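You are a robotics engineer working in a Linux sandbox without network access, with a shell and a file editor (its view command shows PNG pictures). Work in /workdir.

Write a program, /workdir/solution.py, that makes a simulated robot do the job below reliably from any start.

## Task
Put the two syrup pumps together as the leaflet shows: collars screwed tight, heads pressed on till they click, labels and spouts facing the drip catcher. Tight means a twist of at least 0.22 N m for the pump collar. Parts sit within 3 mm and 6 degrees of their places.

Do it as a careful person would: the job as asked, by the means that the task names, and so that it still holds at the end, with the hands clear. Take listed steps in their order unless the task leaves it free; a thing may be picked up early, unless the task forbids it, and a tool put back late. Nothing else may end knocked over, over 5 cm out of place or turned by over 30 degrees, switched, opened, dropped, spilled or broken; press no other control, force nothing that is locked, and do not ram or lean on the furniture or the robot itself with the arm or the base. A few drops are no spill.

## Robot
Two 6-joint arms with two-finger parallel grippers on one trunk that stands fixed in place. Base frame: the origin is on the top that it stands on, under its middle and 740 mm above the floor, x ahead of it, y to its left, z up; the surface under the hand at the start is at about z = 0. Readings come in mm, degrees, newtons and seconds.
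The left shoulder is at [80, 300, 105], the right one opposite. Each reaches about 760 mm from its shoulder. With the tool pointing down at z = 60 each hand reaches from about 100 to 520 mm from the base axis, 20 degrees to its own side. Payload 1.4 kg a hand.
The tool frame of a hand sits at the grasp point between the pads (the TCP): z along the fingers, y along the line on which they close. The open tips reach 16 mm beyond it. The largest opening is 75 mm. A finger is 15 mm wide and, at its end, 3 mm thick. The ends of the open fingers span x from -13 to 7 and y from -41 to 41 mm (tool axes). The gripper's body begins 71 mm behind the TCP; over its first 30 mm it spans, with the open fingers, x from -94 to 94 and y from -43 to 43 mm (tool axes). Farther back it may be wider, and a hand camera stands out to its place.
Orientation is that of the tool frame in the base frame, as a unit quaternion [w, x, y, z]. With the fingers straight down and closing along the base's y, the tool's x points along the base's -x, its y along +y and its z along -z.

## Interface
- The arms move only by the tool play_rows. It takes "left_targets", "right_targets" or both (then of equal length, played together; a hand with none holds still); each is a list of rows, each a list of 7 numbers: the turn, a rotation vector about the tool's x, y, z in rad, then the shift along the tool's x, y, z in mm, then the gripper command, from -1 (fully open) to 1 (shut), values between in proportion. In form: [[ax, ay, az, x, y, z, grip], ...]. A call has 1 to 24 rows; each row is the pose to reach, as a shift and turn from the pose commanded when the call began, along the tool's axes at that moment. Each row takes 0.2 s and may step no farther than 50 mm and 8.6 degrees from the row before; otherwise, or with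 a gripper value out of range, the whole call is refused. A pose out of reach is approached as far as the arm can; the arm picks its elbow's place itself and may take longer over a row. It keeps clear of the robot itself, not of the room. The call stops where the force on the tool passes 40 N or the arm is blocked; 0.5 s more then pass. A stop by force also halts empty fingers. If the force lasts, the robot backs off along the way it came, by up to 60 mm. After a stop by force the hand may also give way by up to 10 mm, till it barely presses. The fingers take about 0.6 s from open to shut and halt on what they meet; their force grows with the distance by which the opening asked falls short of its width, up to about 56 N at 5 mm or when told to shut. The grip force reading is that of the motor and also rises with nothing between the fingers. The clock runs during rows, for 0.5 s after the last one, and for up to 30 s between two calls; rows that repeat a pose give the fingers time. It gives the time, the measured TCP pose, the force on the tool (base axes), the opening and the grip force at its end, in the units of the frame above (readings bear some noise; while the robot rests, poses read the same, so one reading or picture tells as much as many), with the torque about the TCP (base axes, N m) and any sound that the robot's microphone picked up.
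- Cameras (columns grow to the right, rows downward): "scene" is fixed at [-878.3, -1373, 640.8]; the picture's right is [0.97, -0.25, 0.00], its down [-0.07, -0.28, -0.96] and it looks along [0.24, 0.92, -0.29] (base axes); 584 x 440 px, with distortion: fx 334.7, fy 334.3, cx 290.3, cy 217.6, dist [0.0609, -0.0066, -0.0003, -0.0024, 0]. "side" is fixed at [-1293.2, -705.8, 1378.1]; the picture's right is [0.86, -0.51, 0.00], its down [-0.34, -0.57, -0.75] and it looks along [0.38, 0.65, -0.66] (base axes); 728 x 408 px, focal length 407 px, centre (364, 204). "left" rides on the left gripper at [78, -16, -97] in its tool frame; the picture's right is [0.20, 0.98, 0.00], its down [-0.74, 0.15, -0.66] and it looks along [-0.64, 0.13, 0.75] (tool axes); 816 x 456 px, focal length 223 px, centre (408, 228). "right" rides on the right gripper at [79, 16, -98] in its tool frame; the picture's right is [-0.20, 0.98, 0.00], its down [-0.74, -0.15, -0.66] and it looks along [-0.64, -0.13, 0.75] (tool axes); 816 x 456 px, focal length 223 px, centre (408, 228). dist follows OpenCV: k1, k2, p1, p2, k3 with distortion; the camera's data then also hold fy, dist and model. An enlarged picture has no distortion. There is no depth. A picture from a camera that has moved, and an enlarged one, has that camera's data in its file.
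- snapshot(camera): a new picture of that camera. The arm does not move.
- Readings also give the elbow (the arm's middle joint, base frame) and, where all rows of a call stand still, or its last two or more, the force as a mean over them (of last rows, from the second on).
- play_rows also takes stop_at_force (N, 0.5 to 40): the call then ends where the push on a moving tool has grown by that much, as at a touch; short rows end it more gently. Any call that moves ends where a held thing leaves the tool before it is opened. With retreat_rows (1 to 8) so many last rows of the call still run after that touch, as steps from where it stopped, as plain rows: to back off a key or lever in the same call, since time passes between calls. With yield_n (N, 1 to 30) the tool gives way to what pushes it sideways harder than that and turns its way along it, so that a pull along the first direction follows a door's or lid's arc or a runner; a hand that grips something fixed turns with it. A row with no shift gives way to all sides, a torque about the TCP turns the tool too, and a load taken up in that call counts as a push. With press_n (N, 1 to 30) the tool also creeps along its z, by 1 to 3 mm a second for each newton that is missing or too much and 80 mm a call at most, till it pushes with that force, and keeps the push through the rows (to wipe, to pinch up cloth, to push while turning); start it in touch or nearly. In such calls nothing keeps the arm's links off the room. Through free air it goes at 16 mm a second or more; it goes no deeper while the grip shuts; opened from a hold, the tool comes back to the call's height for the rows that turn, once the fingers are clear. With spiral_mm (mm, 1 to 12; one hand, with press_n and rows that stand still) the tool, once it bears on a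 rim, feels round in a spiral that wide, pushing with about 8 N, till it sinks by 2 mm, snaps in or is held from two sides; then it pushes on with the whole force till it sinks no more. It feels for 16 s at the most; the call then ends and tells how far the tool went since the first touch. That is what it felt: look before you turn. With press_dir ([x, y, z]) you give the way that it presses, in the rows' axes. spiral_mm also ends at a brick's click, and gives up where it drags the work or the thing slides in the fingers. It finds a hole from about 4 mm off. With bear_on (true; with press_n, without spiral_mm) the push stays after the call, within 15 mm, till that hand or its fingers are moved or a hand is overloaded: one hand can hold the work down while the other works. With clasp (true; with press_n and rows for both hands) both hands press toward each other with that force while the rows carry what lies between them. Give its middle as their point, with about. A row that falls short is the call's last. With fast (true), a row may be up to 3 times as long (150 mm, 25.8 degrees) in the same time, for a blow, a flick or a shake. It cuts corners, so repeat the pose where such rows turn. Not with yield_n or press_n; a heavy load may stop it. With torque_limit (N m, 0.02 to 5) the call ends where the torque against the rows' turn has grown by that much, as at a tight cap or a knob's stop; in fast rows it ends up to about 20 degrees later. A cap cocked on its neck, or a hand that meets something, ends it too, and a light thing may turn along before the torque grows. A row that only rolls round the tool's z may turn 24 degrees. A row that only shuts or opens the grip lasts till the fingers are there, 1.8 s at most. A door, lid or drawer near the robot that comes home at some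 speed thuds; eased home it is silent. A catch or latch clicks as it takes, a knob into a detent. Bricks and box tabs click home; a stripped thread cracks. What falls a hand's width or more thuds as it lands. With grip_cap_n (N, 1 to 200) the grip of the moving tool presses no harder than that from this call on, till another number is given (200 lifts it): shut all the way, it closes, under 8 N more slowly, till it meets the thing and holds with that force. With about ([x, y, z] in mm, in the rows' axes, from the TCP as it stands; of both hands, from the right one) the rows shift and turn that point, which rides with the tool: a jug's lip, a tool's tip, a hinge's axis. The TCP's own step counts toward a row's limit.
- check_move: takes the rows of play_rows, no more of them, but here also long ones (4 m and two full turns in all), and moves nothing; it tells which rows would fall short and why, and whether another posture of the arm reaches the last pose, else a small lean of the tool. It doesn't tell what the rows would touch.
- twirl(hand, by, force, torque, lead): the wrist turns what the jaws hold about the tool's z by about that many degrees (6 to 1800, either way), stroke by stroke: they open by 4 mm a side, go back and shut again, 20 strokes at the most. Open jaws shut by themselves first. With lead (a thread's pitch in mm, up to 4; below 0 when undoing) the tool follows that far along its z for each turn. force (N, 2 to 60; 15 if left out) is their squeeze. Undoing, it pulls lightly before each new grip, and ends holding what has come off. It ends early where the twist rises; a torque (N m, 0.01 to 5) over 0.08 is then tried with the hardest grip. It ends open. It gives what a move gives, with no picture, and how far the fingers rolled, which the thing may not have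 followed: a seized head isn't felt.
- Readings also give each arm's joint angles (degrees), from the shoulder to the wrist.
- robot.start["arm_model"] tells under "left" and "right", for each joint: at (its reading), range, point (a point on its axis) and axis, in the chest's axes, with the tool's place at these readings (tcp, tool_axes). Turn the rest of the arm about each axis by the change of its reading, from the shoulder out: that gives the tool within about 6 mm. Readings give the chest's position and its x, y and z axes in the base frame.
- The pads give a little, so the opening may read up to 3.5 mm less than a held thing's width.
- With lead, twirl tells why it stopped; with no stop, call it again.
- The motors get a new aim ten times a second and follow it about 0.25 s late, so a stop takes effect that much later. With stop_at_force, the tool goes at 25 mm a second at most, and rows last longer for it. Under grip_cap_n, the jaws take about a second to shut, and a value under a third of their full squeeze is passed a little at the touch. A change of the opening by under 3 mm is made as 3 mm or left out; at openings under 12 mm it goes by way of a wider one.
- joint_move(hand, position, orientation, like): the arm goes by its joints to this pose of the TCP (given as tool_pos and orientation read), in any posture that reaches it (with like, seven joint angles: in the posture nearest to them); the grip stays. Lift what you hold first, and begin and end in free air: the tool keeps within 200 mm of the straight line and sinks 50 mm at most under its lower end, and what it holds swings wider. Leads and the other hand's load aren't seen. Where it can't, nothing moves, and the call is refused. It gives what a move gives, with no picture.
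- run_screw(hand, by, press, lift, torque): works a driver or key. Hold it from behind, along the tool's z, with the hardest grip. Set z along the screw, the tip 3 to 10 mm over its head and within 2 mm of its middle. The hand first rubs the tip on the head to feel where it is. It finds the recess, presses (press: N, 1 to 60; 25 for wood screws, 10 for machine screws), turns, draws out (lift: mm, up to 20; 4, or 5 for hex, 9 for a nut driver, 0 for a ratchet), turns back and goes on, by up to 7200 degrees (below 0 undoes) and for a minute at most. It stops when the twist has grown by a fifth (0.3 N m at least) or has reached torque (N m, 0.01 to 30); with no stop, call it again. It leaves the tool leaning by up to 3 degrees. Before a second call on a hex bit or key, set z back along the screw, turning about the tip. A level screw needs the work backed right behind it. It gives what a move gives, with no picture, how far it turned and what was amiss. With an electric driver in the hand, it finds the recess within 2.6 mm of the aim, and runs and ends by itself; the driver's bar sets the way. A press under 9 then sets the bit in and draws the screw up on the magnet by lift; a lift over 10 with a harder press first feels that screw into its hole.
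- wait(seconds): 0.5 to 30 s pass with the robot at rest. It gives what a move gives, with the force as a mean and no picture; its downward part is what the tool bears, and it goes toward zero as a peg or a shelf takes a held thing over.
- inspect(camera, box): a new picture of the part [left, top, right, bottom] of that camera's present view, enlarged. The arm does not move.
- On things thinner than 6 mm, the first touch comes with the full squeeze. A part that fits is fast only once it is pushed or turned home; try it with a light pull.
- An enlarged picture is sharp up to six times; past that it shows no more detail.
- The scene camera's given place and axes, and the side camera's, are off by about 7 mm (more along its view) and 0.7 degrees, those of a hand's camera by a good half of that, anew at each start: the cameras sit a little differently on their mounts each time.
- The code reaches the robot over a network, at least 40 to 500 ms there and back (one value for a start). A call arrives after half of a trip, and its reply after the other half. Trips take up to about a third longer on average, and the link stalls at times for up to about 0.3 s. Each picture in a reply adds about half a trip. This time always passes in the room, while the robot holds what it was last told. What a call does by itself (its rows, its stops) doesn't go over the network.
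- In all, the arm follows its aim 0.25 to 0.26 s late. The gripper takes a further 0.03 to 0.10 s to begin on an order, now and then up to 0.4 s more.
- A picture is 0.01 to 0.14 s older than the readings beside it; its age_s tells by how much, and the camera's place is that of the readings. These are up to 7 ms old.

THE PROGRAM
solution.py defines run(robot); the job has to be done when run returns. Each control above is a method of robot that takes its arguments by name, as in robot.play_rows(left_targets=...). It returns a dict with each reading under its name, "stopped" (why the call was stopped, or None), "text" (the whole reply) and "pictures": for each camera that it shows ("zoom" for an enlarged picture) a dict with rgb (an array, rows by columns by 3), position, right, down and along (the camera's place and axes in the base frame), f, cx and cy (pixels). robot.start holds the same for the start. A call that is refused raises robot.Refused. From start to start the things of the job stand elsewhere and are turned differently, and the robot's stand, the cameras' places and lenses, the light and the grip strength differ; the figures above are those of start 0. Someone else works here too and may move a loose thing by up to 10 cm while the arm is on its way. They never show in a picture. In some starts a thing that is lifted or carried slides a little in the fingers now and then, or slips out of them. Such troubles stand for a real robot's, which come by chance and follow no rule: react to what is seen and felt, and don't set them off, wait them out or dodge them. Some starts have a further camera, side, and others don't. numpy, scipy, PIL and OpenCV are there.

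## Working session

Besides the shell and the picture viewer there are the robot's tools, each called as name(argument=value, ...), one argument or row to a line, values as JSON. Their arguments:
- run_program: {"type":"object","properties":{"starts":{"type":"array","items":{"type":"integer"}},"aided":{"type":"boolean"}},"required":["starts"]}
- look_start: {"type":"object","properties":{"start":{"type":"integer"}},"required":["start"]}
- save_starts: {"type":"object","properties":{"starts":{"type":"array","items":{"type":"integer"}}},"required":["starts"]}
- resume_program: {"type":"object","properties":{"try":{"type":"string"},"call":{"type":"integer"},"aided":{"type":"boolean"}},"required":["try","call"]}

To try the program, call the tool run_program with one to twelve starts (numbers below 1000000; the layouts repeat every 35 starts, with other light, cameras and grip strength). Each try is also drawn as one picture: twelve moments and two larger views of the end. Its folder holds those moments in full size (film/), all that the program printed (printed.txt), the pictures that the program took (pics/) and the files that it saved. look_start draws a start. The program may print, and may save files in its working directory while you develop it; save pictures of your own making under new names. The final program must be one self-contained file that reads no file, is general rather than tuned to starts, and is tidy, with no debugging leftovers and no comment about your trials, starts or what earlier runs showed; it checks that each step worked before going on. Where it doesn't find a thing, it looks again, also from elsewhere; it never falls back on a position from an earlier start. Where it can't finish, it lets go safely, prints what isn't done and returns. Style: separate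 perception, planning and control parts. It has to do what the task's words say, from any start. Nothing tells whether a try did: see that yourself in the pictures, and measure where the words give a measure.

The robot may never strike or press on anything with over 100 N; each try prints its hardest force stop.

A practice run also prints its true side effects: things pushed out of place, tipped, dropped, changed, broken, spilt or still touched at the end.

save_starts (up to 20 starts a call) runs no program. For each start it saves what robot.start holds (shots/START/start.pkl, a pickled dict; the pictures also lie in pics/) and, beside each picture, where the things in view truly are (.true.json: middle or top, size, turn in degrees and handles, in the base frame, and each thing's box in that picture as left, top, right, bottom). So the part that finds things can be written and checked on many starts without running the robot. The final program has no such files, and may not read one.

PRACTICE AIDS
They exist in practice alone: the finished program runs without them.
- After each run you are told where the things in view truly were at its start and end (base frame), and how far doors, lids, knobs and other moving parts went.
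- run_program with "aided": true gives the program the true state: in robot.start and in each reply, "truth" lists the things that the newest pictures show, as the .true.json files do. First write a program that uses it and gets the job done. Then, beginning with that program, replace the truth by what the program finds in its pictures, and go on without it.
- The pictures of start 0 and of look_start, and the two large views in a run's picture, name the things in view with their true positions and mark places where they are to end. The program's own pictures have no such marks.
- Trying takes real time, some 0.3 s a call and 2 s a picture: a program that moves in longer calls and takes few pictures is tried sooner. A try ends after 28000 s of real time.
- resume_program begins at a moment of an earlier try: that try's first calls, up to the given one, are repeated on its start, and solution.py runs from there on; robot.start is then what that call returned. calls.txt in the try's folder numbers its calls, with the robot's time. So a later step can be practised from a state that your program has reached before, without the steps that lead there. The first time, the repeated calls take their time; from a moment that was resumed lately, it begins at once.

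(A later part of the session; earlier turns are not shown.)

```bash
cd /workdir && ls && wc -l src/*.py && cat build.sh && cat devlog.py
```

```text
ba0.py
ba1.py
build.sh
calls.py
dbg1.py
dbg2.py
dbg3.py
design.py
dev.py
devlog.py
dims.py
edit.py
exp1.py
exp2.py
exp3.py
exp4.py
exp5.py
exp6.py
exp7.py
fit1.py
kin0.py
lab.py
mock.py
mont.py
old
pics
refit.py
res.sh
runs
shapefit.py
shots
show.py
solution.py
src
start0
summ.py
t.py
t2.py
tfind.py
tplan.py
   203 src/a_geometry.py
   285 src/b_shapes.py
   238 src/c_calibration.py
   130 src/d_fitting.py
   199 src/e_finding.py
   230 src/f_scene.py
   157 src/g_paths.py
   307 src/h_grasps.py
   197 src/k_arm.py
   196 src/l_rig.py
   118 src/m_skills.py
   156 src/n_fitting.py
   247 src/o_job.py
  2663 total
#!/bin/bash
# usage: build.sh [extra dev files]; without any, the note(...) lines are stripped
cd /workdir; python3 - "$@" <<'P'
import glob,sys,re
s='\n\n'.join(open(f).read() for f in sorted(glob.glob('src/[a-z]_*.py')))
if not sys.argv[1:]: s=re.sub(r'^ *note\(.*\n','',s,flags=re.M)
for f in sys.argv[1:]: s+='\n'+open(f).read()
open('solution.py','w').write(s);compile(s,'solution.py','exec')
P

# ---------------------------------------------------------------- dev only
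import pickle as _pk, time as _tm, traceback as _tb, base64 as _b64
np.set_printoptions(precision=1,suppress=True,linewidth=170)
_T=[0];_R=[None];_N=[]
class Logged:
    def __init__(s,robot,n=0):
        s._r=robot;s.start=robot.start;s.Refused=robot.Refused;s.log=[];s.n=n;s._rec('start',{},robot.start);_R[0]=s
    def _rec(s,name,kw,r):
        d={k:v for k,v in r.items() if k!='pictures'};d['pictures']={}
        for c,p in r.get('pictures',{}).items():
            d['pictures'][c]={k:v for k,v in p.items() if k!='rgb'}
            cv2.imwrite(f'im{s.n:04d}{c}.png',p['rgb'][...,::-1])
        s.log.append((s.n,name,kw,d));s.n+=1;s.last=r;_T[0]=r.get('time',_T[0])
        for l in r.get('text','').split('\n'):
            if any(w in l.lower() for w in('sound','click','thud','crack','heard','microphone')): note('SOUND '+l[:150])
    def __getattr__(s,name):
        def call(**kw):
            r=getattr(s._r,name)(**kw);s._rec(name,kw,r);return r
        return call
    def save(s): _pk.dump(s.log,open('log.pkl','wb'));_pk.dump(_N,open('fits.pkl','wb'))
def _vd(v):
    n=[e[0] for e in _R[0].log if e[3]['pictures']][-1] if not hasattr(v,'n') else v.n
    return dict(n=n,hand=v.hand,focal=v.focal,centre=v.centre,joints=v.joints,play=v.play,opening=v.opening,camera=v.camera,mount=v.mount)
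_view=Arm.view
def _numbered(self,box=None):
    v=_view(self,box);v.n=_R[0].n-1;return v
Arm.view=_numbered
def note(text,thing=None,fit=None,views=(),others=(),axes=None):
    R=_R[0]
    if R is None: return
    if fit is not None:
        d=difference(pose(fit.pose[:3,:3],apply(fit.pose,thing.shape.middle)),pose(thing.pose[:3,:3],thing.middle))
        if axes is not None: d=np.r_[d[:3]@axes[:3,:3],d[3:]@axes[:3,:3]]
        _N.append(dict(text=text,kind=thing.kind,before=thing.pose.copy(),pose=fit.pose,support=fit.support,views=[_vd(v) for v in views],others=[(o.kind,o.pose.copy()) for o in others if hasattr(o,'kind')]))
        text='#%d %s %s s%.2f n%d d%s at %s'%(len(_N)-1,text,thing.kind,fit.support,fit.seen,d,fit.pose[:3,3])
    open('notes.txt','a').write('%d t%.0f %s\n'%(R.n-1,_T[0],text))
def checkpoint(job,name):
    rig=job.rig;S=rig.scene;T=S.things+S.lost
    st=dict(n=_R[0].n-1,models={h:m.values for h,m in rig.models.items()},things=[(t.kind,t.pose,t.fitted) for t in T],labels=[t.label_known for t in T],lost=len(S.lost),heights=np.int8(S.clutter.shape.heights),extent=S.extent,
        pumps=[({r:T.index(t) for r,t in p.parts.items()},p.heights,p.clicked) for p in job.pumps],
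        arms={h:dict(joints=a.joints,opening=a.opening,hold=a.hold and a.hold.__dict__,grip=a.grip,play=a.play,aim=a.aim,lead=a.lead,load=a.load,held=T.index(a.held) if a.held else None) for h,a in rig.arms.items()},name=name)
    _pk.dump(st,open(f'state_{name}.pkl','wb'));note('CHECKPOINT %s'%name);_R[0].save()
def restore(job,st):
    rig=job.rig;S=rig.scene
    for h,v in st['models'].items(): rig.models[h].values=v
    T=[Thing(SHAPES[k],p,k,f,l) for (k,p,f),l in zip(st['things'],st['labels'])];S.things,S.lost=T[:len(T)-st['lost']],T[len(T)-st['lost']:];S.clutter=Body(Relief(np.float64(st['heights']),2*CELL),shift(*WORK_AREA[0]));S.extent=st['extent']
    for p,(parts,heights,clicked) in zip(job.pumps,st['pumps']): p.parts,p.heights,p.clicked={r:T[i] for r,i in parts.items()},heights,clicked
    for h,d in st['arms'].items():
        a=rig.arms[h];a.grip,a.play,a.aim,a.lead,a.load=d['grip'],d['play'],d['aim'],d['lead'],d['load'];a.hold=d['hold'] and Hold(**d['hold']);a.held=None if d['held'] is None else T[d['held']]
HOOKS={}
def run(robot):
    st=_pk.loads(_b64.b64decode(STATE)) if 'STATE' in globals() else None
    R=Logged(robot,st['n'] if st else 0);job=Job(R);steps=job.steps();first=0
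    if st: restore(job,st);first=st['name']+1
    def wrapped(k,name,f):
        def g():
            note('STEP %d %s'%(k,name));f();checkpoint(job,k)
            if k in HOOKS: HOOKS[k](job)
        return name,g
    job.steps=lambda:[wrapped(k,*s) for k,s in enumerate(steps)][first:globals().get('LAST',99)+1]
    try:
        if 'first' in HOOKS: HOOKS['first'](job)
        job.run()
    except Exception as e:
        note(_tb.format_exc());print('CRASH',repr(e)[:200])
    finally:
        note('cpu %.0f'%_tm.process_time());R.save()
```

```bash
cd /workdir && cat src/o_job.py src/n_fitting.py
```

```text
# ======================================================================================
# The job
# ======================================================================================

ATTEMPTS = 7
FITTINGS = {
    "jar": Fitting(entry=40, release=0, rest=0, slack=5),
    "barrel": Fitting(entry=134, release=35, rest=16.3, slack=12, over=("jar",), guide=60),
    "spring": Fitting(entry=149, release=137, rest=81.3, slack=5, over=("jar", "barrel"), spare=10),
    "plunger": Fitting(entry=149, release=114.2, rest=114.2, slack=12, over=("jar", "barrel")),
    "collar": Fitting(entry=189, release=129, rest=129, slack=5, over=("jar", "barrel", "plunger"), guide=27),
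    "head": Fitting(entry=189, release=185, rest=185, slack=3, over=("jar", "collar", "plunger"), clicks=True),
}
CATCHER_OFFSET, SHOVE_GAP = 19.0, 14.0


@dataclass
class Pump:
    """One pump: its jar's kind, that jar's socket on the stand, and the parts fitted so far with their heights."""
    jar: str
    socket: np.ndarray
    parts: dict = field(default_factory=dict)
    heights: dict = field(default_factory=dict)
    clicked: bool = False

    def kind(self, role):
        return self.jar if role == "jar" else role

    def add(self, role, thing, seat, height):
        thing.pose, thing.fitted = seat @ shift(z=height), True
        self.parts[role], self.heights[role] = thing, height

    def remove(self, role):
        self.parts.pop(role).fitted = False


class Job:
    """The steps of the leaflet. Each one can be taken up again after a setback, and ends with a check."""

    def __init__(self, robot):
        self.rig = Rig(robot)
        self.scene, self.shunned = self.rig.scene, []
        self.pumps = [Pump(jar, shift(x, SOCKET_Y, STAND_FLOOR)) for jar, x in zip(JARS, (-SOCKET_X, SOCKET_X))]

    def steps(self):
        steps = [("look over the table", self.rig.survey), ("put the drip catcher in its tray", self.fit_catcher)]
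        for role, pump in itertools.product(FITTINGS, self.pumps):
            steps.append((f"fit the {pump.kind(role)}" + f" of the {pump.jar}" * (role != "jar"), partial(self.fit, pump, role)))
            if role == "collar":
                steps.append((f"tighten the collar of the {pump.jar}", partial(self.tighten, pump)))
        steps += [(f"set the head of the {pump.jar} right", partial(self.set_head, pump)) for pump in self.pumps]
        return steps + [("take the hands clear", self.park)]

    def run(self):
        steps = self.steps()
        while steps and self.persist(steps[0][1]):
            steps.pop(0)
        if steps:
            self.persist(self.park)
            print("Not done: " + "; ".join(name for name, _ in steps) + ".")
        else:
            print("Both pumps are assembled.")

    def persist(self, step):
        """Tries a step till it works, and sets things in order after each setback; tells whether it worked."""
        self.shunned, mislaid = [], []
        for attempt in range(ATTEMPTS):
            try:
                if attempt:
                    self.free_hands()
                while mislaid:
                    self.rig.search_around(mislaid.pop())
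                step()
                return True
            except Setback as setback:
                print(f"Setback: {setback}.")
                note('SETBACK %s' % setback + _tb.format_exc()[-700:])
                if isinstance(setback, Mislaid) and not setback.thing.fitted:
                    mislaid.append(setback.thing)
        return False

    def free_hands(self):
        for arm in self.rig.arms.values():
            if arm.held and not arm.held.fitted:
                put_aside(self.rig, arm)
            elif arm.grip > 0:
                release(arm)
            self.rig.withdraw(arm)

    def park(self):
        self.free_hands()
        for arm in self.rig.arms.values():
            self.rig.park(arm)

    def loose(self, kind):
        """The things of a kind that aren't fitted yet; the table is searched again if none is known."""
        for searched in range(2):
            things = [thing for thing in self.scene.of(kind) if not thing.fitted]
            if things:
                return things
            if not searched:
                self.rig.search_everywhere(4)
        raise Setback(f"no {kind} can be found")

    @property
    def stand(self):
        return self.loose("stand")[0]

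    def fit_catcher(self):
        """Lays the catcher on the tray's rim, where the fingers have room, and pushes it till it drops in."""
        stand, catcher = self.stand, (self.scene.of("catcher") or self.loose("catcher"))[0]
        for _ in range(4):
            local = Body(catcher.shape, inverse(stand.pose) @ catcher.pose)
            x, y = local.middle[:2] - (0, TRAY_Y)
            note('catcher at %.1f %.1f top %.1f yaw %.1f' % (x, y, local.bounds[1][2], yaw_of(local.pose)))
            if abs(x) < 4 and abs(y) < 4 and local.bounds[1][2] < STAND_FLOOR + CATCHER_TOP + 3.2:
                catcher.fitted = True
                return
            if abs(x) > 12 or not -30 < y < 4 or abs(wrap(yaw_of(local.pose), 180)) > 12 or catcher.is_tumbled:
                self.lay_catcher(stand, catcher)
                continue
            heading, (half, gap) = ((90 * np.sign(x), (80, abs(x))) if abs(x) > 2.5 and y > -5 else (0, (27, abs(y))))
            way = shift(0, TRAY_Y, TRAY_RIM + 3) @ pose(turn(2, heading)) @ shift(y=-half - gap - SHOVE_GAP)
            shove(self.rig, catcher, stand, way, gap + SHOVE_GAP - 5)
            self.rig.confirm(stand, 1.0, 1.0)
            for guess in (shift(0, TRAY_Y, STAND_FLOOR), local.pose):
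                catcher.pose = stand.pose @ guess
                if self.rig.confirm(catcher, 3.0, 2.0, 2.5).shown:
                    break
            else:
                raise Mislaid(catcher, "the catcher isn't in its tray")
        raise Setback("the catcher doesn't drop into its tray")

    def lay_catcher(self, stand, catcher):
        on_rim = shift(0, TRAY_Y - CATCHER_OFFSET, TRAY_RIM)
        arm, goal = bring(self.rig, catcher, Place(plumb(stand.pose @ on_rim), final=True, spare=9), self.shunned)
        on_rim = inverse(plumb(stand.pose)) @ goal
        for gap in (20, 10):
            self.rig.measure_held(arm)
            find_stand(self.rig, arm, stand)
            goal = plumb(stand.pose) @ on_rim
            arm.settle(moved(goal, UP * gap) @ inverse(arm.load))
        arm.lower(moved(goal, UP * -3) @ inverse(arm.load), 1.5, steered=5)
        release(arm, 9)
        catcher.pose = goal
        self.rig.withdraw(arm)

    def seat(self, pump):
        """The frame at the foot of a pump, as far as it is known."""
        socket = self.stand.pose @ pump.socket
        return upright(*(pump.parts["jar"].pose if pump.parts else socket)[:3, 3], yaw_of(socket))

    def locate(self, pump, roles, arm):
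        """The frame at the foot of a pump, with its axis through the top of the last of some parts as an arm sees it."""
        if not roles:
            find_stand(self.rig, arm, self.stand)
        seat, spread, fits = self.seat(pump), 2.0, []
        for role in roles:
            part, height = pump.parts[role], pump.heights[role]
            part.pose = upright(*seat[:2, 3], seat[2, 3] + height, yaw_of(part.pose))
            fits.append(self.rig.measure(arm, part, spread, 2.0, 0.7))
            if fits[-1].shown:
                top = apply(part.pose, UP * part.shape.high[2])
                seat, spread = upright(*top - UP * (part.shape.high[2] + height), yaw_of(seat)), 0.7
        if fits and all(fit.refuted for fit in fits):
            raise Mislaid(self.stand, f"the {pump.jar} isn't where it was")
        return seat

    def fit(self, pump, role):
        in_doubt = role in pump.parts
        if not in_doubt:
            self.place(pump, role)
        self.check(pump, role, in_doubt)

    def place(self, pump, role):
        """Fetches a part and puts it onto its seat. One that slips right over its seat may have fallen into it."""
        fitting, seat = FITTINGS[role], self.seat(pump)
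        things = sorted(self.loose(pump.kind(role)), key=lambda thing: norm(thing.middle - seat[:3, 3]))
        thing = things[len(self.shunned) // 3 % len(things)]
        arm, goal = bring(self.rig, thing, fitting.place(seat), self.shunned)
        try:
            seat = insert(self.rig, arm, goal, partial(self.locate, pump, fitting.over), fitting)
        except Mislaid as setback:
            if setback.thing is thing:
                pump.add(role, thing, seat, fitting.rest)
            raise
        pump.clicked = fitting.clicks
        release(arm, fitting.spare)
        pump.add(role, thing, seat, HEAD_HOME if pump.clicked else fitting.rest)
        self.rig.withdraw(arm)

    def check(self, pump, role, in_doubt):
        """Makes sure that a part rests on its seat; one that doesn't counts as loose again."""
        thing, fitting, seat = pump.parts[role], FITTINGS[role], self.seat(pump)
        if role == "spring":
            arm = self.rig.look_at(apply(seat, UP * 152), [], distance=130.0, elevations=(84, 90))
            if arm:
                self.locate(pump, ("barrel",), arm)
                self.rig.measure(arm, thing, 0.7, 2.0, 0.7)
            return
        fit = self.rig.confirm(thing, 1.5, 3.0, 1.5)
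        error = difference(thing.pose, seat @ shift(z=pump.heights[role]))
        note('rests %s %s' % (thing.kind, error))
        if not fit.shown and (in_doubt or fit.refuted):
            pump.remove(role)
            raise Mislaid(thing, f"the {thing.kind} isn't on its seat")
        if norm(error[3:5]) > 4 or abs(error[5]) > 3.5 and role != "head":
            pump.remove(role)
            raise Setback(f"the {thing.kind} hasn't gone all the way in")

    def tighten(self, pump):
        collar, jar = pump.parts["collar"], pump.parts["jar"]
        screw(self.rig, collar, jar, self.shunned)
        self.rig.confirm(collar, 1.0, 3.0, 1.0)
        self.rig.confirm(jar, 1.0)
        pump.heights["collar"] = collar.pose[2, 3] - jar.pose[2, 3]
        note('tight at %.1f' % pump.heights["collar"])
        if pump.heights["collar"] > COLLAR_TIGHT + 2:
            raise Setback("the collar binds before the end of its thread")

    def set_head(self, pump):
        """Sees to it that a head has clicked and that its spout points at the catcher."""
        head = pump.parts["head"]
        for _ in range(3):
            if not self.rig.confirm(head, 1.5, 3.0, 1.0).shown:
                raise Setback("the head can't be seen")
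            seat = upright(*head.pose[:2, 3], self.seat(pump)[2, 3], yaw_of(self.stand.pose))
            note('head %s' % difference(head.pose, seat))
            if pump.clicked and abs(wrap(yaw_of(head.pose) - yaw_of(seat))) < 3:
                return
            move = Planner(self.scene, self.rig.models, head).nudge(upright(*head.pose[:3, 3], yaw_of(seat)), self.shunned)
            if move is None:
                raise Setback("there is no room to take hold of the head")
            self.shunned.append(move)
            arm = take(self.rig, head, move)
            self.rig.measure_held(arm)
            arm.settle(upright(*head.pose[:3, 3], yaw_of(seat)) @ inverse(arm.load), 0.6)
            if not pump.clicked:
                arm.clicked = False
                pump.clicked = press_home(arm, seat)
            release(arm)
            self.rig.withdraw(arm)
        raise Setback("the head doesn't click and face the catcher")


def run(robot):
    Job(robot).run()
# ======================================================================================
# Control: fitting, pushing, screwing and pressing
# ======================================================================================

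THREAD_PITCH, COLLAR_TIGHT, TIGHT_TWIST, HEAD_HOME = 4.0, 123.8, 0.36, 176.5


@dataclass(frozen=True)
class Fitting:
    """How a part goes down onto its seat; heights are those of the part's foot in the seat's frame.

    It first meets the seat at entry, is let go at release and comes to rest at rest. It counts as in
    when it has come within slack of release. Its point at the height guide has to be steered best,
    toward the top of the last of the parts in over.
    """
    entry: float
    release: float
    rest: float
    slack: float
    over: tuple = ()
    guide: float = 0.0
    spare: float = SPARE_OPENING
    clicks: bool = False

    def place(self, seat):
        return Place(seat @ shift(z=self.rest), self.release - self.rest, self.entry + 14 - self.rest, True, self.spare)


def trial_offsets(toward):
    """Sideways offsets to try in turn, first along the camera's line of sight, where pictures tell least."""
    ahead = unit(toward * (1, 1, 0))
    steps = [(0, 0), (0, 0), (1.8, 0), (-1.8, 0), (0, 1.5), (0, -1.5), (3.3, 0), (-3.3, 0)]
    return [along * ahead + across * np.cross(UP, ahead) for along, across in steps]


def find_stand(rig, arm, stand):
    """Measures the stand below the held part; where that hides it, the hand steps aside for the picture."""
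    fits = [rig.measure(arm, stand, 2.0)]
    start, aside = arm.tool, unit(np.cross(UP, stand.middle - arm.eye))
    for offset in (aside * side * way + UP * rise for way, rise in ((65, 10), (90, 40)) for side in (1, -1)):
        space, way = rig.space(arm), blend(start, moved(start, offset), np.linspace(0.2, 1, 5))
        room = min(space.clearance(arm.joints[None])[0] - 1, 6)
        if not fits[-1].shown and space.clearance(space.postures(way)).min() > room:
            arm.line(way[-1])
            fits.append(rig.measure(arm, stand, 2.0))
            arm.line(start)
    if not fits[-1].shown and any(fit.refuted for fit in fits):
        raise Mislaid(stand, "the stand isn't where it was")


def press_home(arm, seat):
    """Presses the held head straight down, harder and harder; tells whether it clicked."""
    tool, point = seat @ inverse(arm.load), apply(arm.load, (0, 0, 10))
    for force in range(4, 37, 2):
        if arm.clicked:
            arm.line(seat @ shift(z=HEAD_HOME) @ inverse(arm.load), 6.0)
            break
        arm.through(arm.level_with(tool)[None], 6.0, (0, 0, -force), point)
        note('  press %.0f at %s strain %s' % (force, difference(arm.held.pose, seat), arm.force()))
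    return arm.clicked


def sink(arm, seat, fitting):
    """Lowers the held part from above its seat, wiggling it where it sticks; tells whether it went in."""
    thing, guide = arm.held, apply(arm.load, (0, 0, fitting.guide))
    foot = fitting.release - 3 * (fitting.release == fitting.rest)
    tool = seat @ shift(z=foot) @ inverse(arm.load)
    left, before = arm.lower(tool, steered=fitting.entry + 1 - foot, point=guide), np.inf
    while thing.pose[2, 3] - seat[2, 3] > fitting.release + fitting.slack:
        if before - left < 2.5:
            return False
        arm.wiggle()
        left, before = arm.lower(tool, 4.5, point=guide), left
    return True


def insert(rig, arm, goal, locate_seat, fitting):
    """Brings the held part onto the seat that locate_seat measures; returns the seat, turned as the goal is."""
    thing = arm.held
    for offset in trial_offsets(thing.middle - arm.eye):
        for gap in (12.0, 7.0):
            rig.measure_held(arm)
            seat = moved(upright(*locate_seat(arm)[:3, 3], yaw_of(goal)), offset)
            arm.settle(seat @ shift(z=fitting.entry + gap) @ inverse(arm.load), 0.8, apply(arm.load, (0, 0, fitting.guide)))
        note('over %s %s' % (thing.kind, difference(thing.pose, seat)))
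        arm.clicked = False
        if sink(arm, seat, fitting) and (not fitting.clicks or press_home(arm, seat)):
            note('in %s %s' % (thing.kind, difference(thing.pose, seat)))
            return seat
        note('blocked %s %s' % (thing.kind, difference(thing.pose, seat)))
        arm.relax()
        arm.line(seat @ shift(z=fitting.entry + 13 + 12 * fitting.clicks) @ inverse(arm.load), 6.0)
    raise Setback(f"the {thing.kind} doesn't go in")


def shove(rig, thing, stand, way, length):
    """Pushes a thing with the shut fingertips; way is the frame, on the stand, along whose y they go."""
    plan = best_shove(rig.scene, rig.models, thing, stand.pose @ way, length)
    if plan is None:
        raise Setback(f"there is no room to push the {thing.kind}")
    arm, tool_on_stand = rig.free_arm(plan[0]), inverse(stand.pose) @ plan[1]
    arm.open(FULL_OPENING)
    rig.travel_to(arm, plan[1] @ shift(z=-APPROACH))
    if rig.measure(arm, stand).refuted:
        raise Mislaid(stand, "the stand isn't where it was")
    arm.shut(10)
    tool, ahead = stand.pose @ tool_on_stand, (stand.pose @ way)[:3, 1]
    arm.line(moved(tool, UP * LIFT))
    if arm.lower(tool, steered=0, step=5.0) > 3:
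        raise Setback(f"the fingers don't get down beside the {thing.kind}")
    for gone in np.arange(3, length + 9, 3):
        arm.through(moved(tool, ahead * gone)[None])
        note('  shove %.0f at %s strain %s' % (gone, apply(inverse(stand.pose), apply(arm.tool, PAD)), arm.force()))
        if (arm.tool - tool)[:3, 3] @ ahead > length or arm.force() @ ahead > 4:
            break
    arm.relax()
    arm.line(moved(arm.tool, -8 * ahead) @ shift(z=-APPROACH))
    arm.open(FULL_OPENING)


def turn_collar(arm, first, axis, angle, free_angle, twists):
    """One clockwise stroke from a tool pose; returns the angle turned and whether the collar has got tight.

    It goes in small steps beyond free_angle. twists gathers the torques, whose median is the running friction.
    """
    turned, rise = 0.0, 0.0
    while turned < angle and rise < TIGHT_TWIST:
        turned = min(turned + (9 if turned < free_angle and rise < 0.1 else 3 if rise < 0.2 else 1.5), angle)
        arm.through(spun(first, axis, -turned)[None], force=(0, 0, -3))
        rise = arm.twist - min(np.median(twists), 0.2)
        twists.append(arm.twist)
        note('  turn %.1f got %.1f strain %s T %.2f rise %.2f' % (turned, -difference(arm.tool, first)[2], arm.force(), arm.twist, rise))
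    return turned, rise >= TIGHT_TWIST


def screw(rig, collar, jar, shunned):
    """Turns a collar clockwise, stroke by stroke, till the torque rises as at the end of its thread."""
    plan = best_stroke(rig.models, rig.scene.obstacles(collar), collar, shunned)
    if plan is None:
        raise Setback("there is no room to turn the collar")
    (move, angle), twists = plan, [0.08] * 3
    shunned.append(move)
    note('stroke %s tilt %.0f angle %.0f' % (move.hand, lean_of(move.grasp.pose @ pose(TOOL_DOWN)), angle))
    arm = approach(rig, collar, move)
    rig.measure(arm, jar, 1.5)
    for _ in range(int(1100 / angle) + 1):
        first, axis = plumb(collar.pose) @ move.grasp.pose, collar.pose[:3, 3]
        grip(arm, collar, first, move.grasp.hold)
        free_angle = (axis[2] - jar.pose[2, 3] - COLLAR_TIGHT - 1.5) / THREAD_PITCH * 360
        turned, tight = turn_collar(arm, first, axis, angle, free_angle, twists)
        release(arm)
        if tight:
            return rig.withdraw(arm)
        arm.through(np.array([spun(first, axis, -back) for back in np.linspace(turned, 0, 12)]), 16.0)
        rig.measure(arm, collar, 1.5, 2.0, 1.0)
    raise Setback("the collar doesn't get tight")
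```

```bash
cd /workdir && cat src/k_arm.py src/l_rig.py
```

```text
# ======================================================================================
# Control: moving an arm and taking pictures
# ======================================================================================


class Setback(Exception):
    """A step didn't go as planned; the text says how."""


class Unreachable(Setback):
    """A motion wasn't begun, for want of a way to its end."""


class Mislaid(Setback):
    """A thing isn't where it was taken to be."""

    def __init__(self, thing, text):
        super().__init__(text)
        self.thing = thing


class Arm:
    """One arm: its latest readings, what it holds, and motions given as true poses of the tool.

    aim is the pose last commanded. The joints are soft, so fine motions command them a little
    beyond their goal (lead), and how far they stay behind their aim tells how hard they press.
    load is the pose of the held thing in the tool frame, twist the torque on the tool about the vertical.
    """

    def __init__(self, robot, model):
        self.robot, self.model, self.hand = robot, model, model.hand
        self.grip, self.play, self.joints, self.lead = -1.0, 0.0, None, np.zeros(6)
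        self.held, self.load, self.hold, self.clicked = None, None, None, False
        self._read(robot.start)
        self.aim = self.reading

    def _read(self, reply, passed=()):
        w, x, y, z = reply[f"{self.hand}_orientation"]
        self.reading = pose(Rotation.from_quat([x, y, z, w]).as_matrix(), reply[f"{self.hand}_tool_pos"])
        before, self.joints = self.joints, joint_angles(self.hand, self.reading)
        if not np.isfinite(self.joints).all():
            self.joints = np.delete(reply[f"{self.hand}_joint angles"], 2)
        if before is not None:
            for swing in np.diff([before[0], *passed, self.joints[0]]):
                self.play = float(np.clip(self.play - swing / 0.12, -1, 1))
        self.opening, self.twist = reply[f"{self.hand}_opening"], reply[f"{self.hand}_wrist_torque"][2]
        self.clicked |= any(sound in str(reply.get("heard")) for sound in ("click", "snap"))
        if self.held:
            self.held.pose = self.tool @ self.load

    @property
    def tool(self):
        return self.model.tool(self.joints, self.play)

    @property
    def eye(self):
        return apply(self.tool, self.model.mount()[:3, 3])

    def is_at(self, joints):
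        return np.abs(self.joints - joints).max() < 5

    def bodies(self):
        return arm_bodies(self.hand, self.joints, self.tool, self.opening)

    def force(self):
        """The force at the pads that best explains how far the joints stay behind their aim."""
        lag = np.nan_to_num(joint_angles(self.hand, self.aim) - self.joints)
        give = levers(self.hand, self.joints, PAD)[:, :3] / JOINT_STIFFNESS[:, None]
        return np.linalg.lstsq(give / JOINT_STICKING[:, None], lag / JOINT_STICKING, rcond=None)[0]

    def _call(self, control, **arguments):
        try:
            return control(**arguments)
        except self.robot.Refused as refusal:
            raise Setback(f"the robot refused a call: {refusal}") from refusal

    def _play(self, readings, **options):
        """Plays one call through tool poses as the motors read them."""
        steps = inverse(self.aim) @ readings
        rows = np.column_stack([np.radians(rotation_vector(steps[:, :3, :3])), steps[:, :3, 3],
                                np.full(len(steps), self.grip)])
        reply = self._call(self.robot.play_rows, **{f"{self.hand}_targets": rows.tolist()}, **options)
        swings = joint_angles(self.hand, readings)[:, 0]
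        self._read(reply, [] if reply["stopped"] else swings[np.abs(swings - swings[-1]) > 0.5])
        short = "out of reach" in reply["text"] and norm(difference(readings[-1], self.reading) * (3, 3, 3, 1, 1, 1)) > 6
        self.aim = self.reading if reply["stopped"] or short else readings[-1]
        if self.held and (self.opening < self.hold.width - 6 or "left the tool" in (reply["stopped"] or "")):
            thing, self.held = self.held, None
            raise Mislaid(thing, f"the {thing.kind} slipped out of the fingers")
        if reply["stopped"] or short:
            raise Setback(f"the {self.hand} arm was held up: {reply['stopped'] or 'a pose was out of reach'}")

    def _trace(self, path, step, rest=1):
        """Commands the postures of a path, in rows of at most step mm, and rests for some rows."""
        poses = np.concatenate([self.aim[None], tool_pose(self.hand, np.asarray(path))])
        gaps = difference(poses[1:], poses[:-1])
        effort = np.maximum(norm(gaps[:, :3]) / min(step / 2, 7.8), norm(gaps[:, 3:]) / step) + 1e-6
        effort = np.concatenate([[0], np.cumsum(effort)])
        marks = np.linspace(0, effort[-1], int(effort[-1]) + 2)[1:]
        index = np.clip(np.searchsorted(effort, marks) - 1, 0, len(gaps) - 1)
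        rows = [blend(poses[k], poses[k + 1], (mark - effort[k]) / (effort[k + 1] - effort[k]))
                for k, mark in zip(index, marks)]
        for part in np.array_split(np.array(rows + rows[-1:] * rest), (len(rows) + rest - 1) // 24 + 1):
            self._play(part)

    def follow(self, path):
        """Travels through free air along a path of postures."""
        self.lead = np.zeros(6)
        self._trace(path[1:], 22.0 if self.held else 36.0, rest=2)

    def _postures(self, tools):
        path = self.model.motor_angles(tools, self.play)
        if joint_margin(path).min() < -0.5:
            raise Unreachable(f"the {self.hand} arm can't reach the pose")
        return path

    def through(self, tools, step=12.0, force=(0.0, 0.0, 0.0), point=PAD):
        """Moves through poses, and leans on the joints so that they exert a force at a point of the tool."""
        leaning = levers(self.hand, self.joints, point)[:, :3] @ force / JOINT_STIFFNESS
        self._trace(self._postures(tools) + self.lead + leaning, step, rest=2)

    def line(self, tool, step=12.0):
        self.through(blend(self.tool, tool, np.linspace(0, 1, 7)[1:]), step)

    def steer(self, tool, gain=0.7):
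        """Adds to the lead what the tool falls short of a pose."""
        self.lead = np.clip(self.lead + gain * (self._postures(tool) - self._postures(self.tool)), -2.5, 2.5)

    def level_with(self, tool):
        """A pose moved to the tool's present height."""
        return moved(tool, (0, 0, self.tool[2, 3] - tool[2, 3]))

    def miss(self, tool, point=PAD):
        """How far a point of the tool, and what is near it, is from where a pose would put it."""
        error = difference(tool @ shift(*point), self.tool @ shift(*point))
        return np.hypot(norm(error[3:]), np.radians(norm(error[:3])) * 30)

    def settle(self, tool, tolerance=1.0, point=PAD):
        """Brings the tool, in free air, as near to a pose as the joints' friction allows."""
        if self.miss(tool) > 3:
            self.line(tool)
        for _ in range(5):
            if self.miss(tool, point) < tolerance:
                break
            self.steer(tool)
            self.through(tool[None])

    def lower(self, tool, push=3.0, steered=np.inf, step=3.0, point=PAD):
        """Lowers the tool to a pose below it, or till a push doesn't get it further; returns the height still to go.

        It is steered sideways as long as it is higher than steered above that pose.
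        """
        asked = left = self.tool[2, 3] - tool[2, 3]
        pushing = 0.0
        while left > 0.4 and pushing <= push:
            if left > steered and not pushing:
                self.steer(self.level_with(tool))
            asked = left - 2.5 if pushing else max(asked - min(step, max(left, 1.5)), left - step - 2.5)
            self.through(moved(tool, (0, 0, asked))[None], 8.0, (0, 0, -pushing), point)
            before, left = left, self.tool[2, 3] - tool[2, 3]
            note('  lower left %.1f asked %.1f push %.1f side %s strain %s' % (left, asked, pushing, (self.tool - tool)[:2, 3], self.force()))
            pushing = pushing + 1.5 if before - left < 0.9 and left - asked > 1.5 else max(pushing - 1.5, 0.0)
        return left

    def wiggle(self, radius=4.0):
        """Circles and rocks the tool a little, while it goes on pressing."""
        angles = np.linspace(0, 4 * np.pi, 17)[1:]
        sizes = radius * np.sin(angles / 4)[:, None] ** 0.5
        offsets = np.column_stack([0 * angles, 0 * angles, 0.4 * np.sin(1.5 * angles), np.cos(angles), np.sin(angles), 0 * angles])
        aims = np.array([displaced(self.aim, self.aim[:3, 3], offset) for offset in offsets * np.nan_to_num(sizes)])
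        self._play(np.concatenate([aims, [self.aim] * 2]))

    def relax(self):
        """Takes back whatever the arm presses with."""
        self.lead = np.zeros(6)
        self._trace(self.joints[None], 8.0)

    def open(self, opening):
        self.grip, self.held = max(1 - 2 * opening / FULL_OPENING, -1.0), None
        self._play(self.aim[None])

    def shut(self, force):
        self.grip = 1.0
        self._play(self.aim[None], grip_cap_n=force)

    def view(self, box=None):
        """A picture of the hand camera: the whole of it, or a box enlarged."""
        if box is None:
            picture = self._call(self.robot.snapshot, camera=self.hand)["pictures"][self.hand]
        else:
            picture = self._call(self.robot.inspect, camera=self.hand, box=box.tolist())["pictures"]["zoom"]
        axes = np.column_stack([picture["right"], picture["down"], picture["along"]])
        camera = pose(Rotation.from_matrix(axes).as_matrix(), picture["position"])
        joints = joint_angles(self.hand, camera @ inverse(CAMERA_MOUNT[self.hand]))
        return View(self.hand, np.ascontiguousarray(picture["rgb"], np.uint8), picture["f"],
                    np.array([picture["cx"], picture["cy"]]) - 0.5, joints, self.play, self.opening,
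                    self.model.camera(joints, self.play), self.model.mount())
# ======================================================================================
# Control: both arms among the things
# ======================================================================================

SURVEY_POSTURES = np.array([[20, -25, 127, 35, 37, 86], [16, -9, 110, 59, 50, 110], [-6, 23, 29, 79, 112, 111],
                            [-81, 3, 98, 76, 48, 109], [-54, -20, 87, 77, 101, -101], [3, -11, 109, 79, 133, -101],
                            [53, -2, 94, 75, 134, -96], [19, -11, 112, 73, 135, -102]], float)
PARKED = np.array([-50.0, -28.0, 75.0, 55.0, 90.0, 0.0])
UNSEEN = Body(Shape([box((420, 900), span(900), (0, 285))]), shift())
UNSURE = Shape([lathe((0, 130), (JAR_TOP, 130))])


class Rig:
    """The two arms and the scene: travelling clear of things, and measuring where things are."""

    def __init__(self, robot):
        self.calibration, self.scene = Calibration(), Scene()
        self.models = self.calibration.models
        self.arms = {hand: Arm(robot, self.models[hand]) for hand in HANDS}

    def space(self, arm):
        obstacles = self.scene.obstacles(arm.held) + self.arms[OTHER[arm.hand]].bodies()
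        if not self.scene.things:
            return Space(arm.model, obstacles + [UNSEEN], arm.opening, floor=CRUISE_HEIGHT)
        if arm.held is None:
            return Space(arm.model, obstacles, arm.opening)
        return Space(arm.model, obstacles, arm.opening, Body(arm.held.shape, arm.load), keep_level=arm.held.is_standing_jar)

    def travel(self, arm, joints):
        path = self.space(arm).route(arm.joints, joints) if np.isfinite(joints).all() else None
        if path is None:
            raise Unreachable(f"there is no clear way for the {arm.hand} arm")
        arm.follow(path)

    def travel_to(self, arm, tool):
        self.travel(arm, arm.model.motor_angles(tool))

    def withdraw(self, arm):
        """Takes an empty hand straight back, or up where that leads clearer of things."""
        space, start = self.space(arm), arm.tool
        ways = np.array([blend(start, moved(start @ shift(z=-back * APPROACH), UP * up * APPROACH), np.linspace(0.1, 1, 8))
                         for back, up in ((1, 0), (0.7, 0.7), (0, 1), (0.5, 0), (0, 0.5))])
        room = space.clearance(space.postures(ways))
        if space.clearance(arm.joints[None])[0] < PATH_MARGIN and room.min(1).max() > -20:
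            arm.line(ways[np.argmax(room.min(1) + 0.1 * room.mean(1) + (3, 0, 0, 0, 0)), -1])

    def park(self, arm):
        if not arm.is_at(PARKED):
            self.travel(arm, PARKED)

    def parked_bodies(self, hand):
        return arm_bodies(hand, PARKED, self.models[hand].tool(PARKED), FULL_OPENING)

    def free_arm(self, hand):
        """The arm of a hand, once the other one is out of its way."""
        self.park(self.arms[OTHER[hand]])
        return self.arms[hand]

    def view(self, arm, box=None):
        view = arm.view(box)
        view.robot = ROBOT_BASE + link_bodies(arm.hand, arm.joints) + self.arms[OTHER[arm.hand]].bodies()
        return view

    def close_up(self, arm, points, pad):
        """An enlarged picture of some points with room around them, as far as the camera has them in view."""
        local = apply(inverse(arm.tool @ arm.model.mount()), points)
        depth = np.maximum(local[:, 2:], 20.0)
        pixels, room = local[:, :2] / depth * WIDE_FOCAL + WIDE_SIZE / 2, pad / depth * WIDE_FOCAL
        low, high = (np.clip(side, 0, WIDE_SIZE) for side in ((pixels - room).min(0), (pixels + room).max(0)))
        size = WIDE_SIZE * max(((high - low) / WIDE_SIZE).max(), 1 / 6)
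        corner = np.clip((low + high - size) / 2, 0, WIDE_SIZE - size)
        return self.view(arm, np.round([*corner, *corner + size]).astype(int))

    def look_at(self, point, occluders, **wishes):
        """Brings a hand's camera to where it shows a point; returns that arm, or None."""
        options = [(cost + arm.is_at(PARKED) / 2, arm.hand, joints) for arm in self.arms.values()
                   for cost, joints in viewpoints(self.space(arm), arm.joints, point, occluders, **wishes)]
        for _, hand, joints in sorted(options, key=lambda option: option[0])[:4]:
            with suppress(Setback):
                self.travel(self.free_arm(hand), joints)
                return self.arms[hand]
        return None

    def look_around(self, spot, count):
        """Wide views of a spot on the table, from some sides."""
        views = []
        for azimuth in RANDOM.uniform(0, 360) + np.linspace(0, 360, count, endpoint=False):
            arm = self.look_at(np.append(spot, 10.0), self.scene.of("leaflet"), facing=turn(2, azimuth)[:, 0],
                               distance=290.0, elevations=(50, 80))
            views += [self.view(arm)] if arm else []
        return views

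    def sweep(self):
        """Wide views of the whole table, from both hands."""
        views = []
        for hand in HANDS:
            arm = self.free_arm(hand) if self.scene.things else self.arms[hand]
            for posture in SURVEY_POSTURES:
                if not self.scene.things or self.space(arm).clearance(posture[None])[0] > PATH_MARGIN:
                    with suppress(Setback):
                        self.travel(arm, posture)
                        views.append(self.view(arm))
            self.park(arm)
        return views

    def survey(self):
        """Looks over the table with both hands, calibrates the arms by it and finds the things."""
        for hand, arm in self.arms.items():
            arm.line(pose(turn(1, -25) @ TOOL_DOWN, (340, 300 * SIDE[hand], 235)), 30.0)
        views, kinds = self.sweep(), list(LOOKS)
        for view in views:
            self.calibration.add(view)
        self.calibration.solve()
        self.scene.take_stock(kinds[:3], views)
        self.scene.take_stock(kinds[3:6], views)
        for hand in HANDS:
            self.calibration.lower(hand, self.scene.table_level([view for view in views if view.hand == hand]))
        for thing in self.scene.things:
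            thing.pose = moved(thing.pose, (0, 0, -thing.pose[2, 3]))
        self.scene.take_stock(kinds[1:], views)
        self.scene.map_the_rest(views)
        for jar in self.scene.of(*JARS):
            self.scene.face_label(jar, views)
        note('survey missing %s' % self.scene.missing())

    def search_around(self, lost):
        """Looks for a thing around its last place, and for whatever else has moved there."""
        spot = lost.middle[:2]
        self.scene.forget(lost)
        self.scene.unsure = [Body(UNSURE, shift(*spot))]
        views = self.look_around(spot, 4)
        self.scene.update(views, np.clip(spot + [[-200], [200]], *WORK_AREA))
        note('searched around %s: missing %s' % (spot, self.scene.missing()))

    def search_everywhere(self, count):
        """Looks over the whole table again, and from near by at some spots of it."""
        views = self.sweep()
        for y in np.linspace(*self.scene.extent[:, 1], count):
            views += self.look_around(RANDOM.uniform((150, y - 80), (500, y + 80)), 2)
        self.scene.update(views, WORK_AREA)
        self.scene.map_the_rest(views)
        note('searched everywhere: missing %s' % self.scene.missing())

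    def read_label(self, jar):
        """Looks at the sides of a standing jar till it is clear which one has the label."""
        views = []
        for _ in range(6):
            votes = label_votes(jar, views, self.scene.others(jar))
            for side in np.argsort(np.minimum(votes[:, 0], 1.5) - 2 * np.minimum(votes[:, 1], 1)):
                frame = jar.pose @ pose(turn(2, 90 * side))
                arm = self.look_at(apply(frame, LABEL[:4].mean(0)), self.scene.things, facing=-frame[:3, 1],
                                   elevations=(10, 55))
                if arm:
                    views.append(self.view(arm))
                    break
            if self.scene.face_label(jar, views):
                break

    def measure(self, arm, thing, spread=3.0, height=2.0, lean=None):
        """Measures a resting thing anew, near where it is taken to be; returns the fit that a close-up gives."""
        views, fits = [self.close_up(arm, thing.points, 6 + 2 * spread)], []
        lean = lean or (2.0 if thing.kind in ("barrel", "plunger") or thing.is_tumbled else 0.4)
        for looseness in (1, 2.5):
            motions = loose_freedom(thing, spread * looseness, height * looseness ** 0.5, lean * looseness)
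            fits.append(fit_pose(thing, motions, views, self.scene.others(thing)))
            note('measure', thing, fits[-1], views, self.scene.others(thing))
            if fits[0].support > GOOD_SUPPORT:
                break
        fit = max(fits, key=lambda fit: fit.support + 0.03 * (fit is fits[0]))
        if fit.shown:
            self.scene.move(thing, fit.pose)
        return fit

    def confirm(self, thing, *wishes):
        """Measures a resting thing with a camera that is near it, else from elsewhere; returns the best fit."""
        top = np.append(thing.middle[:2], thing.bounds[1][2] + 2)
        fits = [self.measure(arm, thing, *wishes) for arm in self.arms.values() if norm(arm.eye - top) < 220]
        for azimuth in RANDOM.uniform(0, 360) + np.array([0, 180]):
            if not any(fit.shown for fit in fits):
                arm = self.look_at(top, self.scene.others(thing), facing=turn(2, azimuth)[:, 0], distance=170.0)
                fits += [self.measure(arm, thing, *wishes)] if arm else []
        return max(fits, key=lambda fit: (fit.shown, fit.seen > 20, fit.support), default=Fit(thing.pose, 0.0, 0))

    def measure_held(self, arm):
        """Measures how the held thing sits between the fingers."""
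        thing, fits = arm.held, []
        views = [self.close_up(arm, thing.points, 12.0)]
        for looseness in (1.0, 3.0, 7.0):
            motions = freedom([1.0, 2.5 * looseness, 1.0], [1.2 * looseness, 0.6, 1.2 * looseness], arm.tool[:3, :3])
            fits.append(fit_pose(thing, motions, views, self.scene.others(thing), apply(arm.tool, PAD)))
            note('held', thing, fits[-1], views, self.scene.others(thing), arm.tool)
            if fits[-1].support > GOOD_SUPPORT + 0.08 * (looseness == 1):
                break
        fit = max(fits, key=lambda fit: fit.support + 0.03 * (fit is fits[0]))
        if fit.shown:
            thing.pose, arm.load = fit.pose, inverse(arm.tool) @ fit.pose
```

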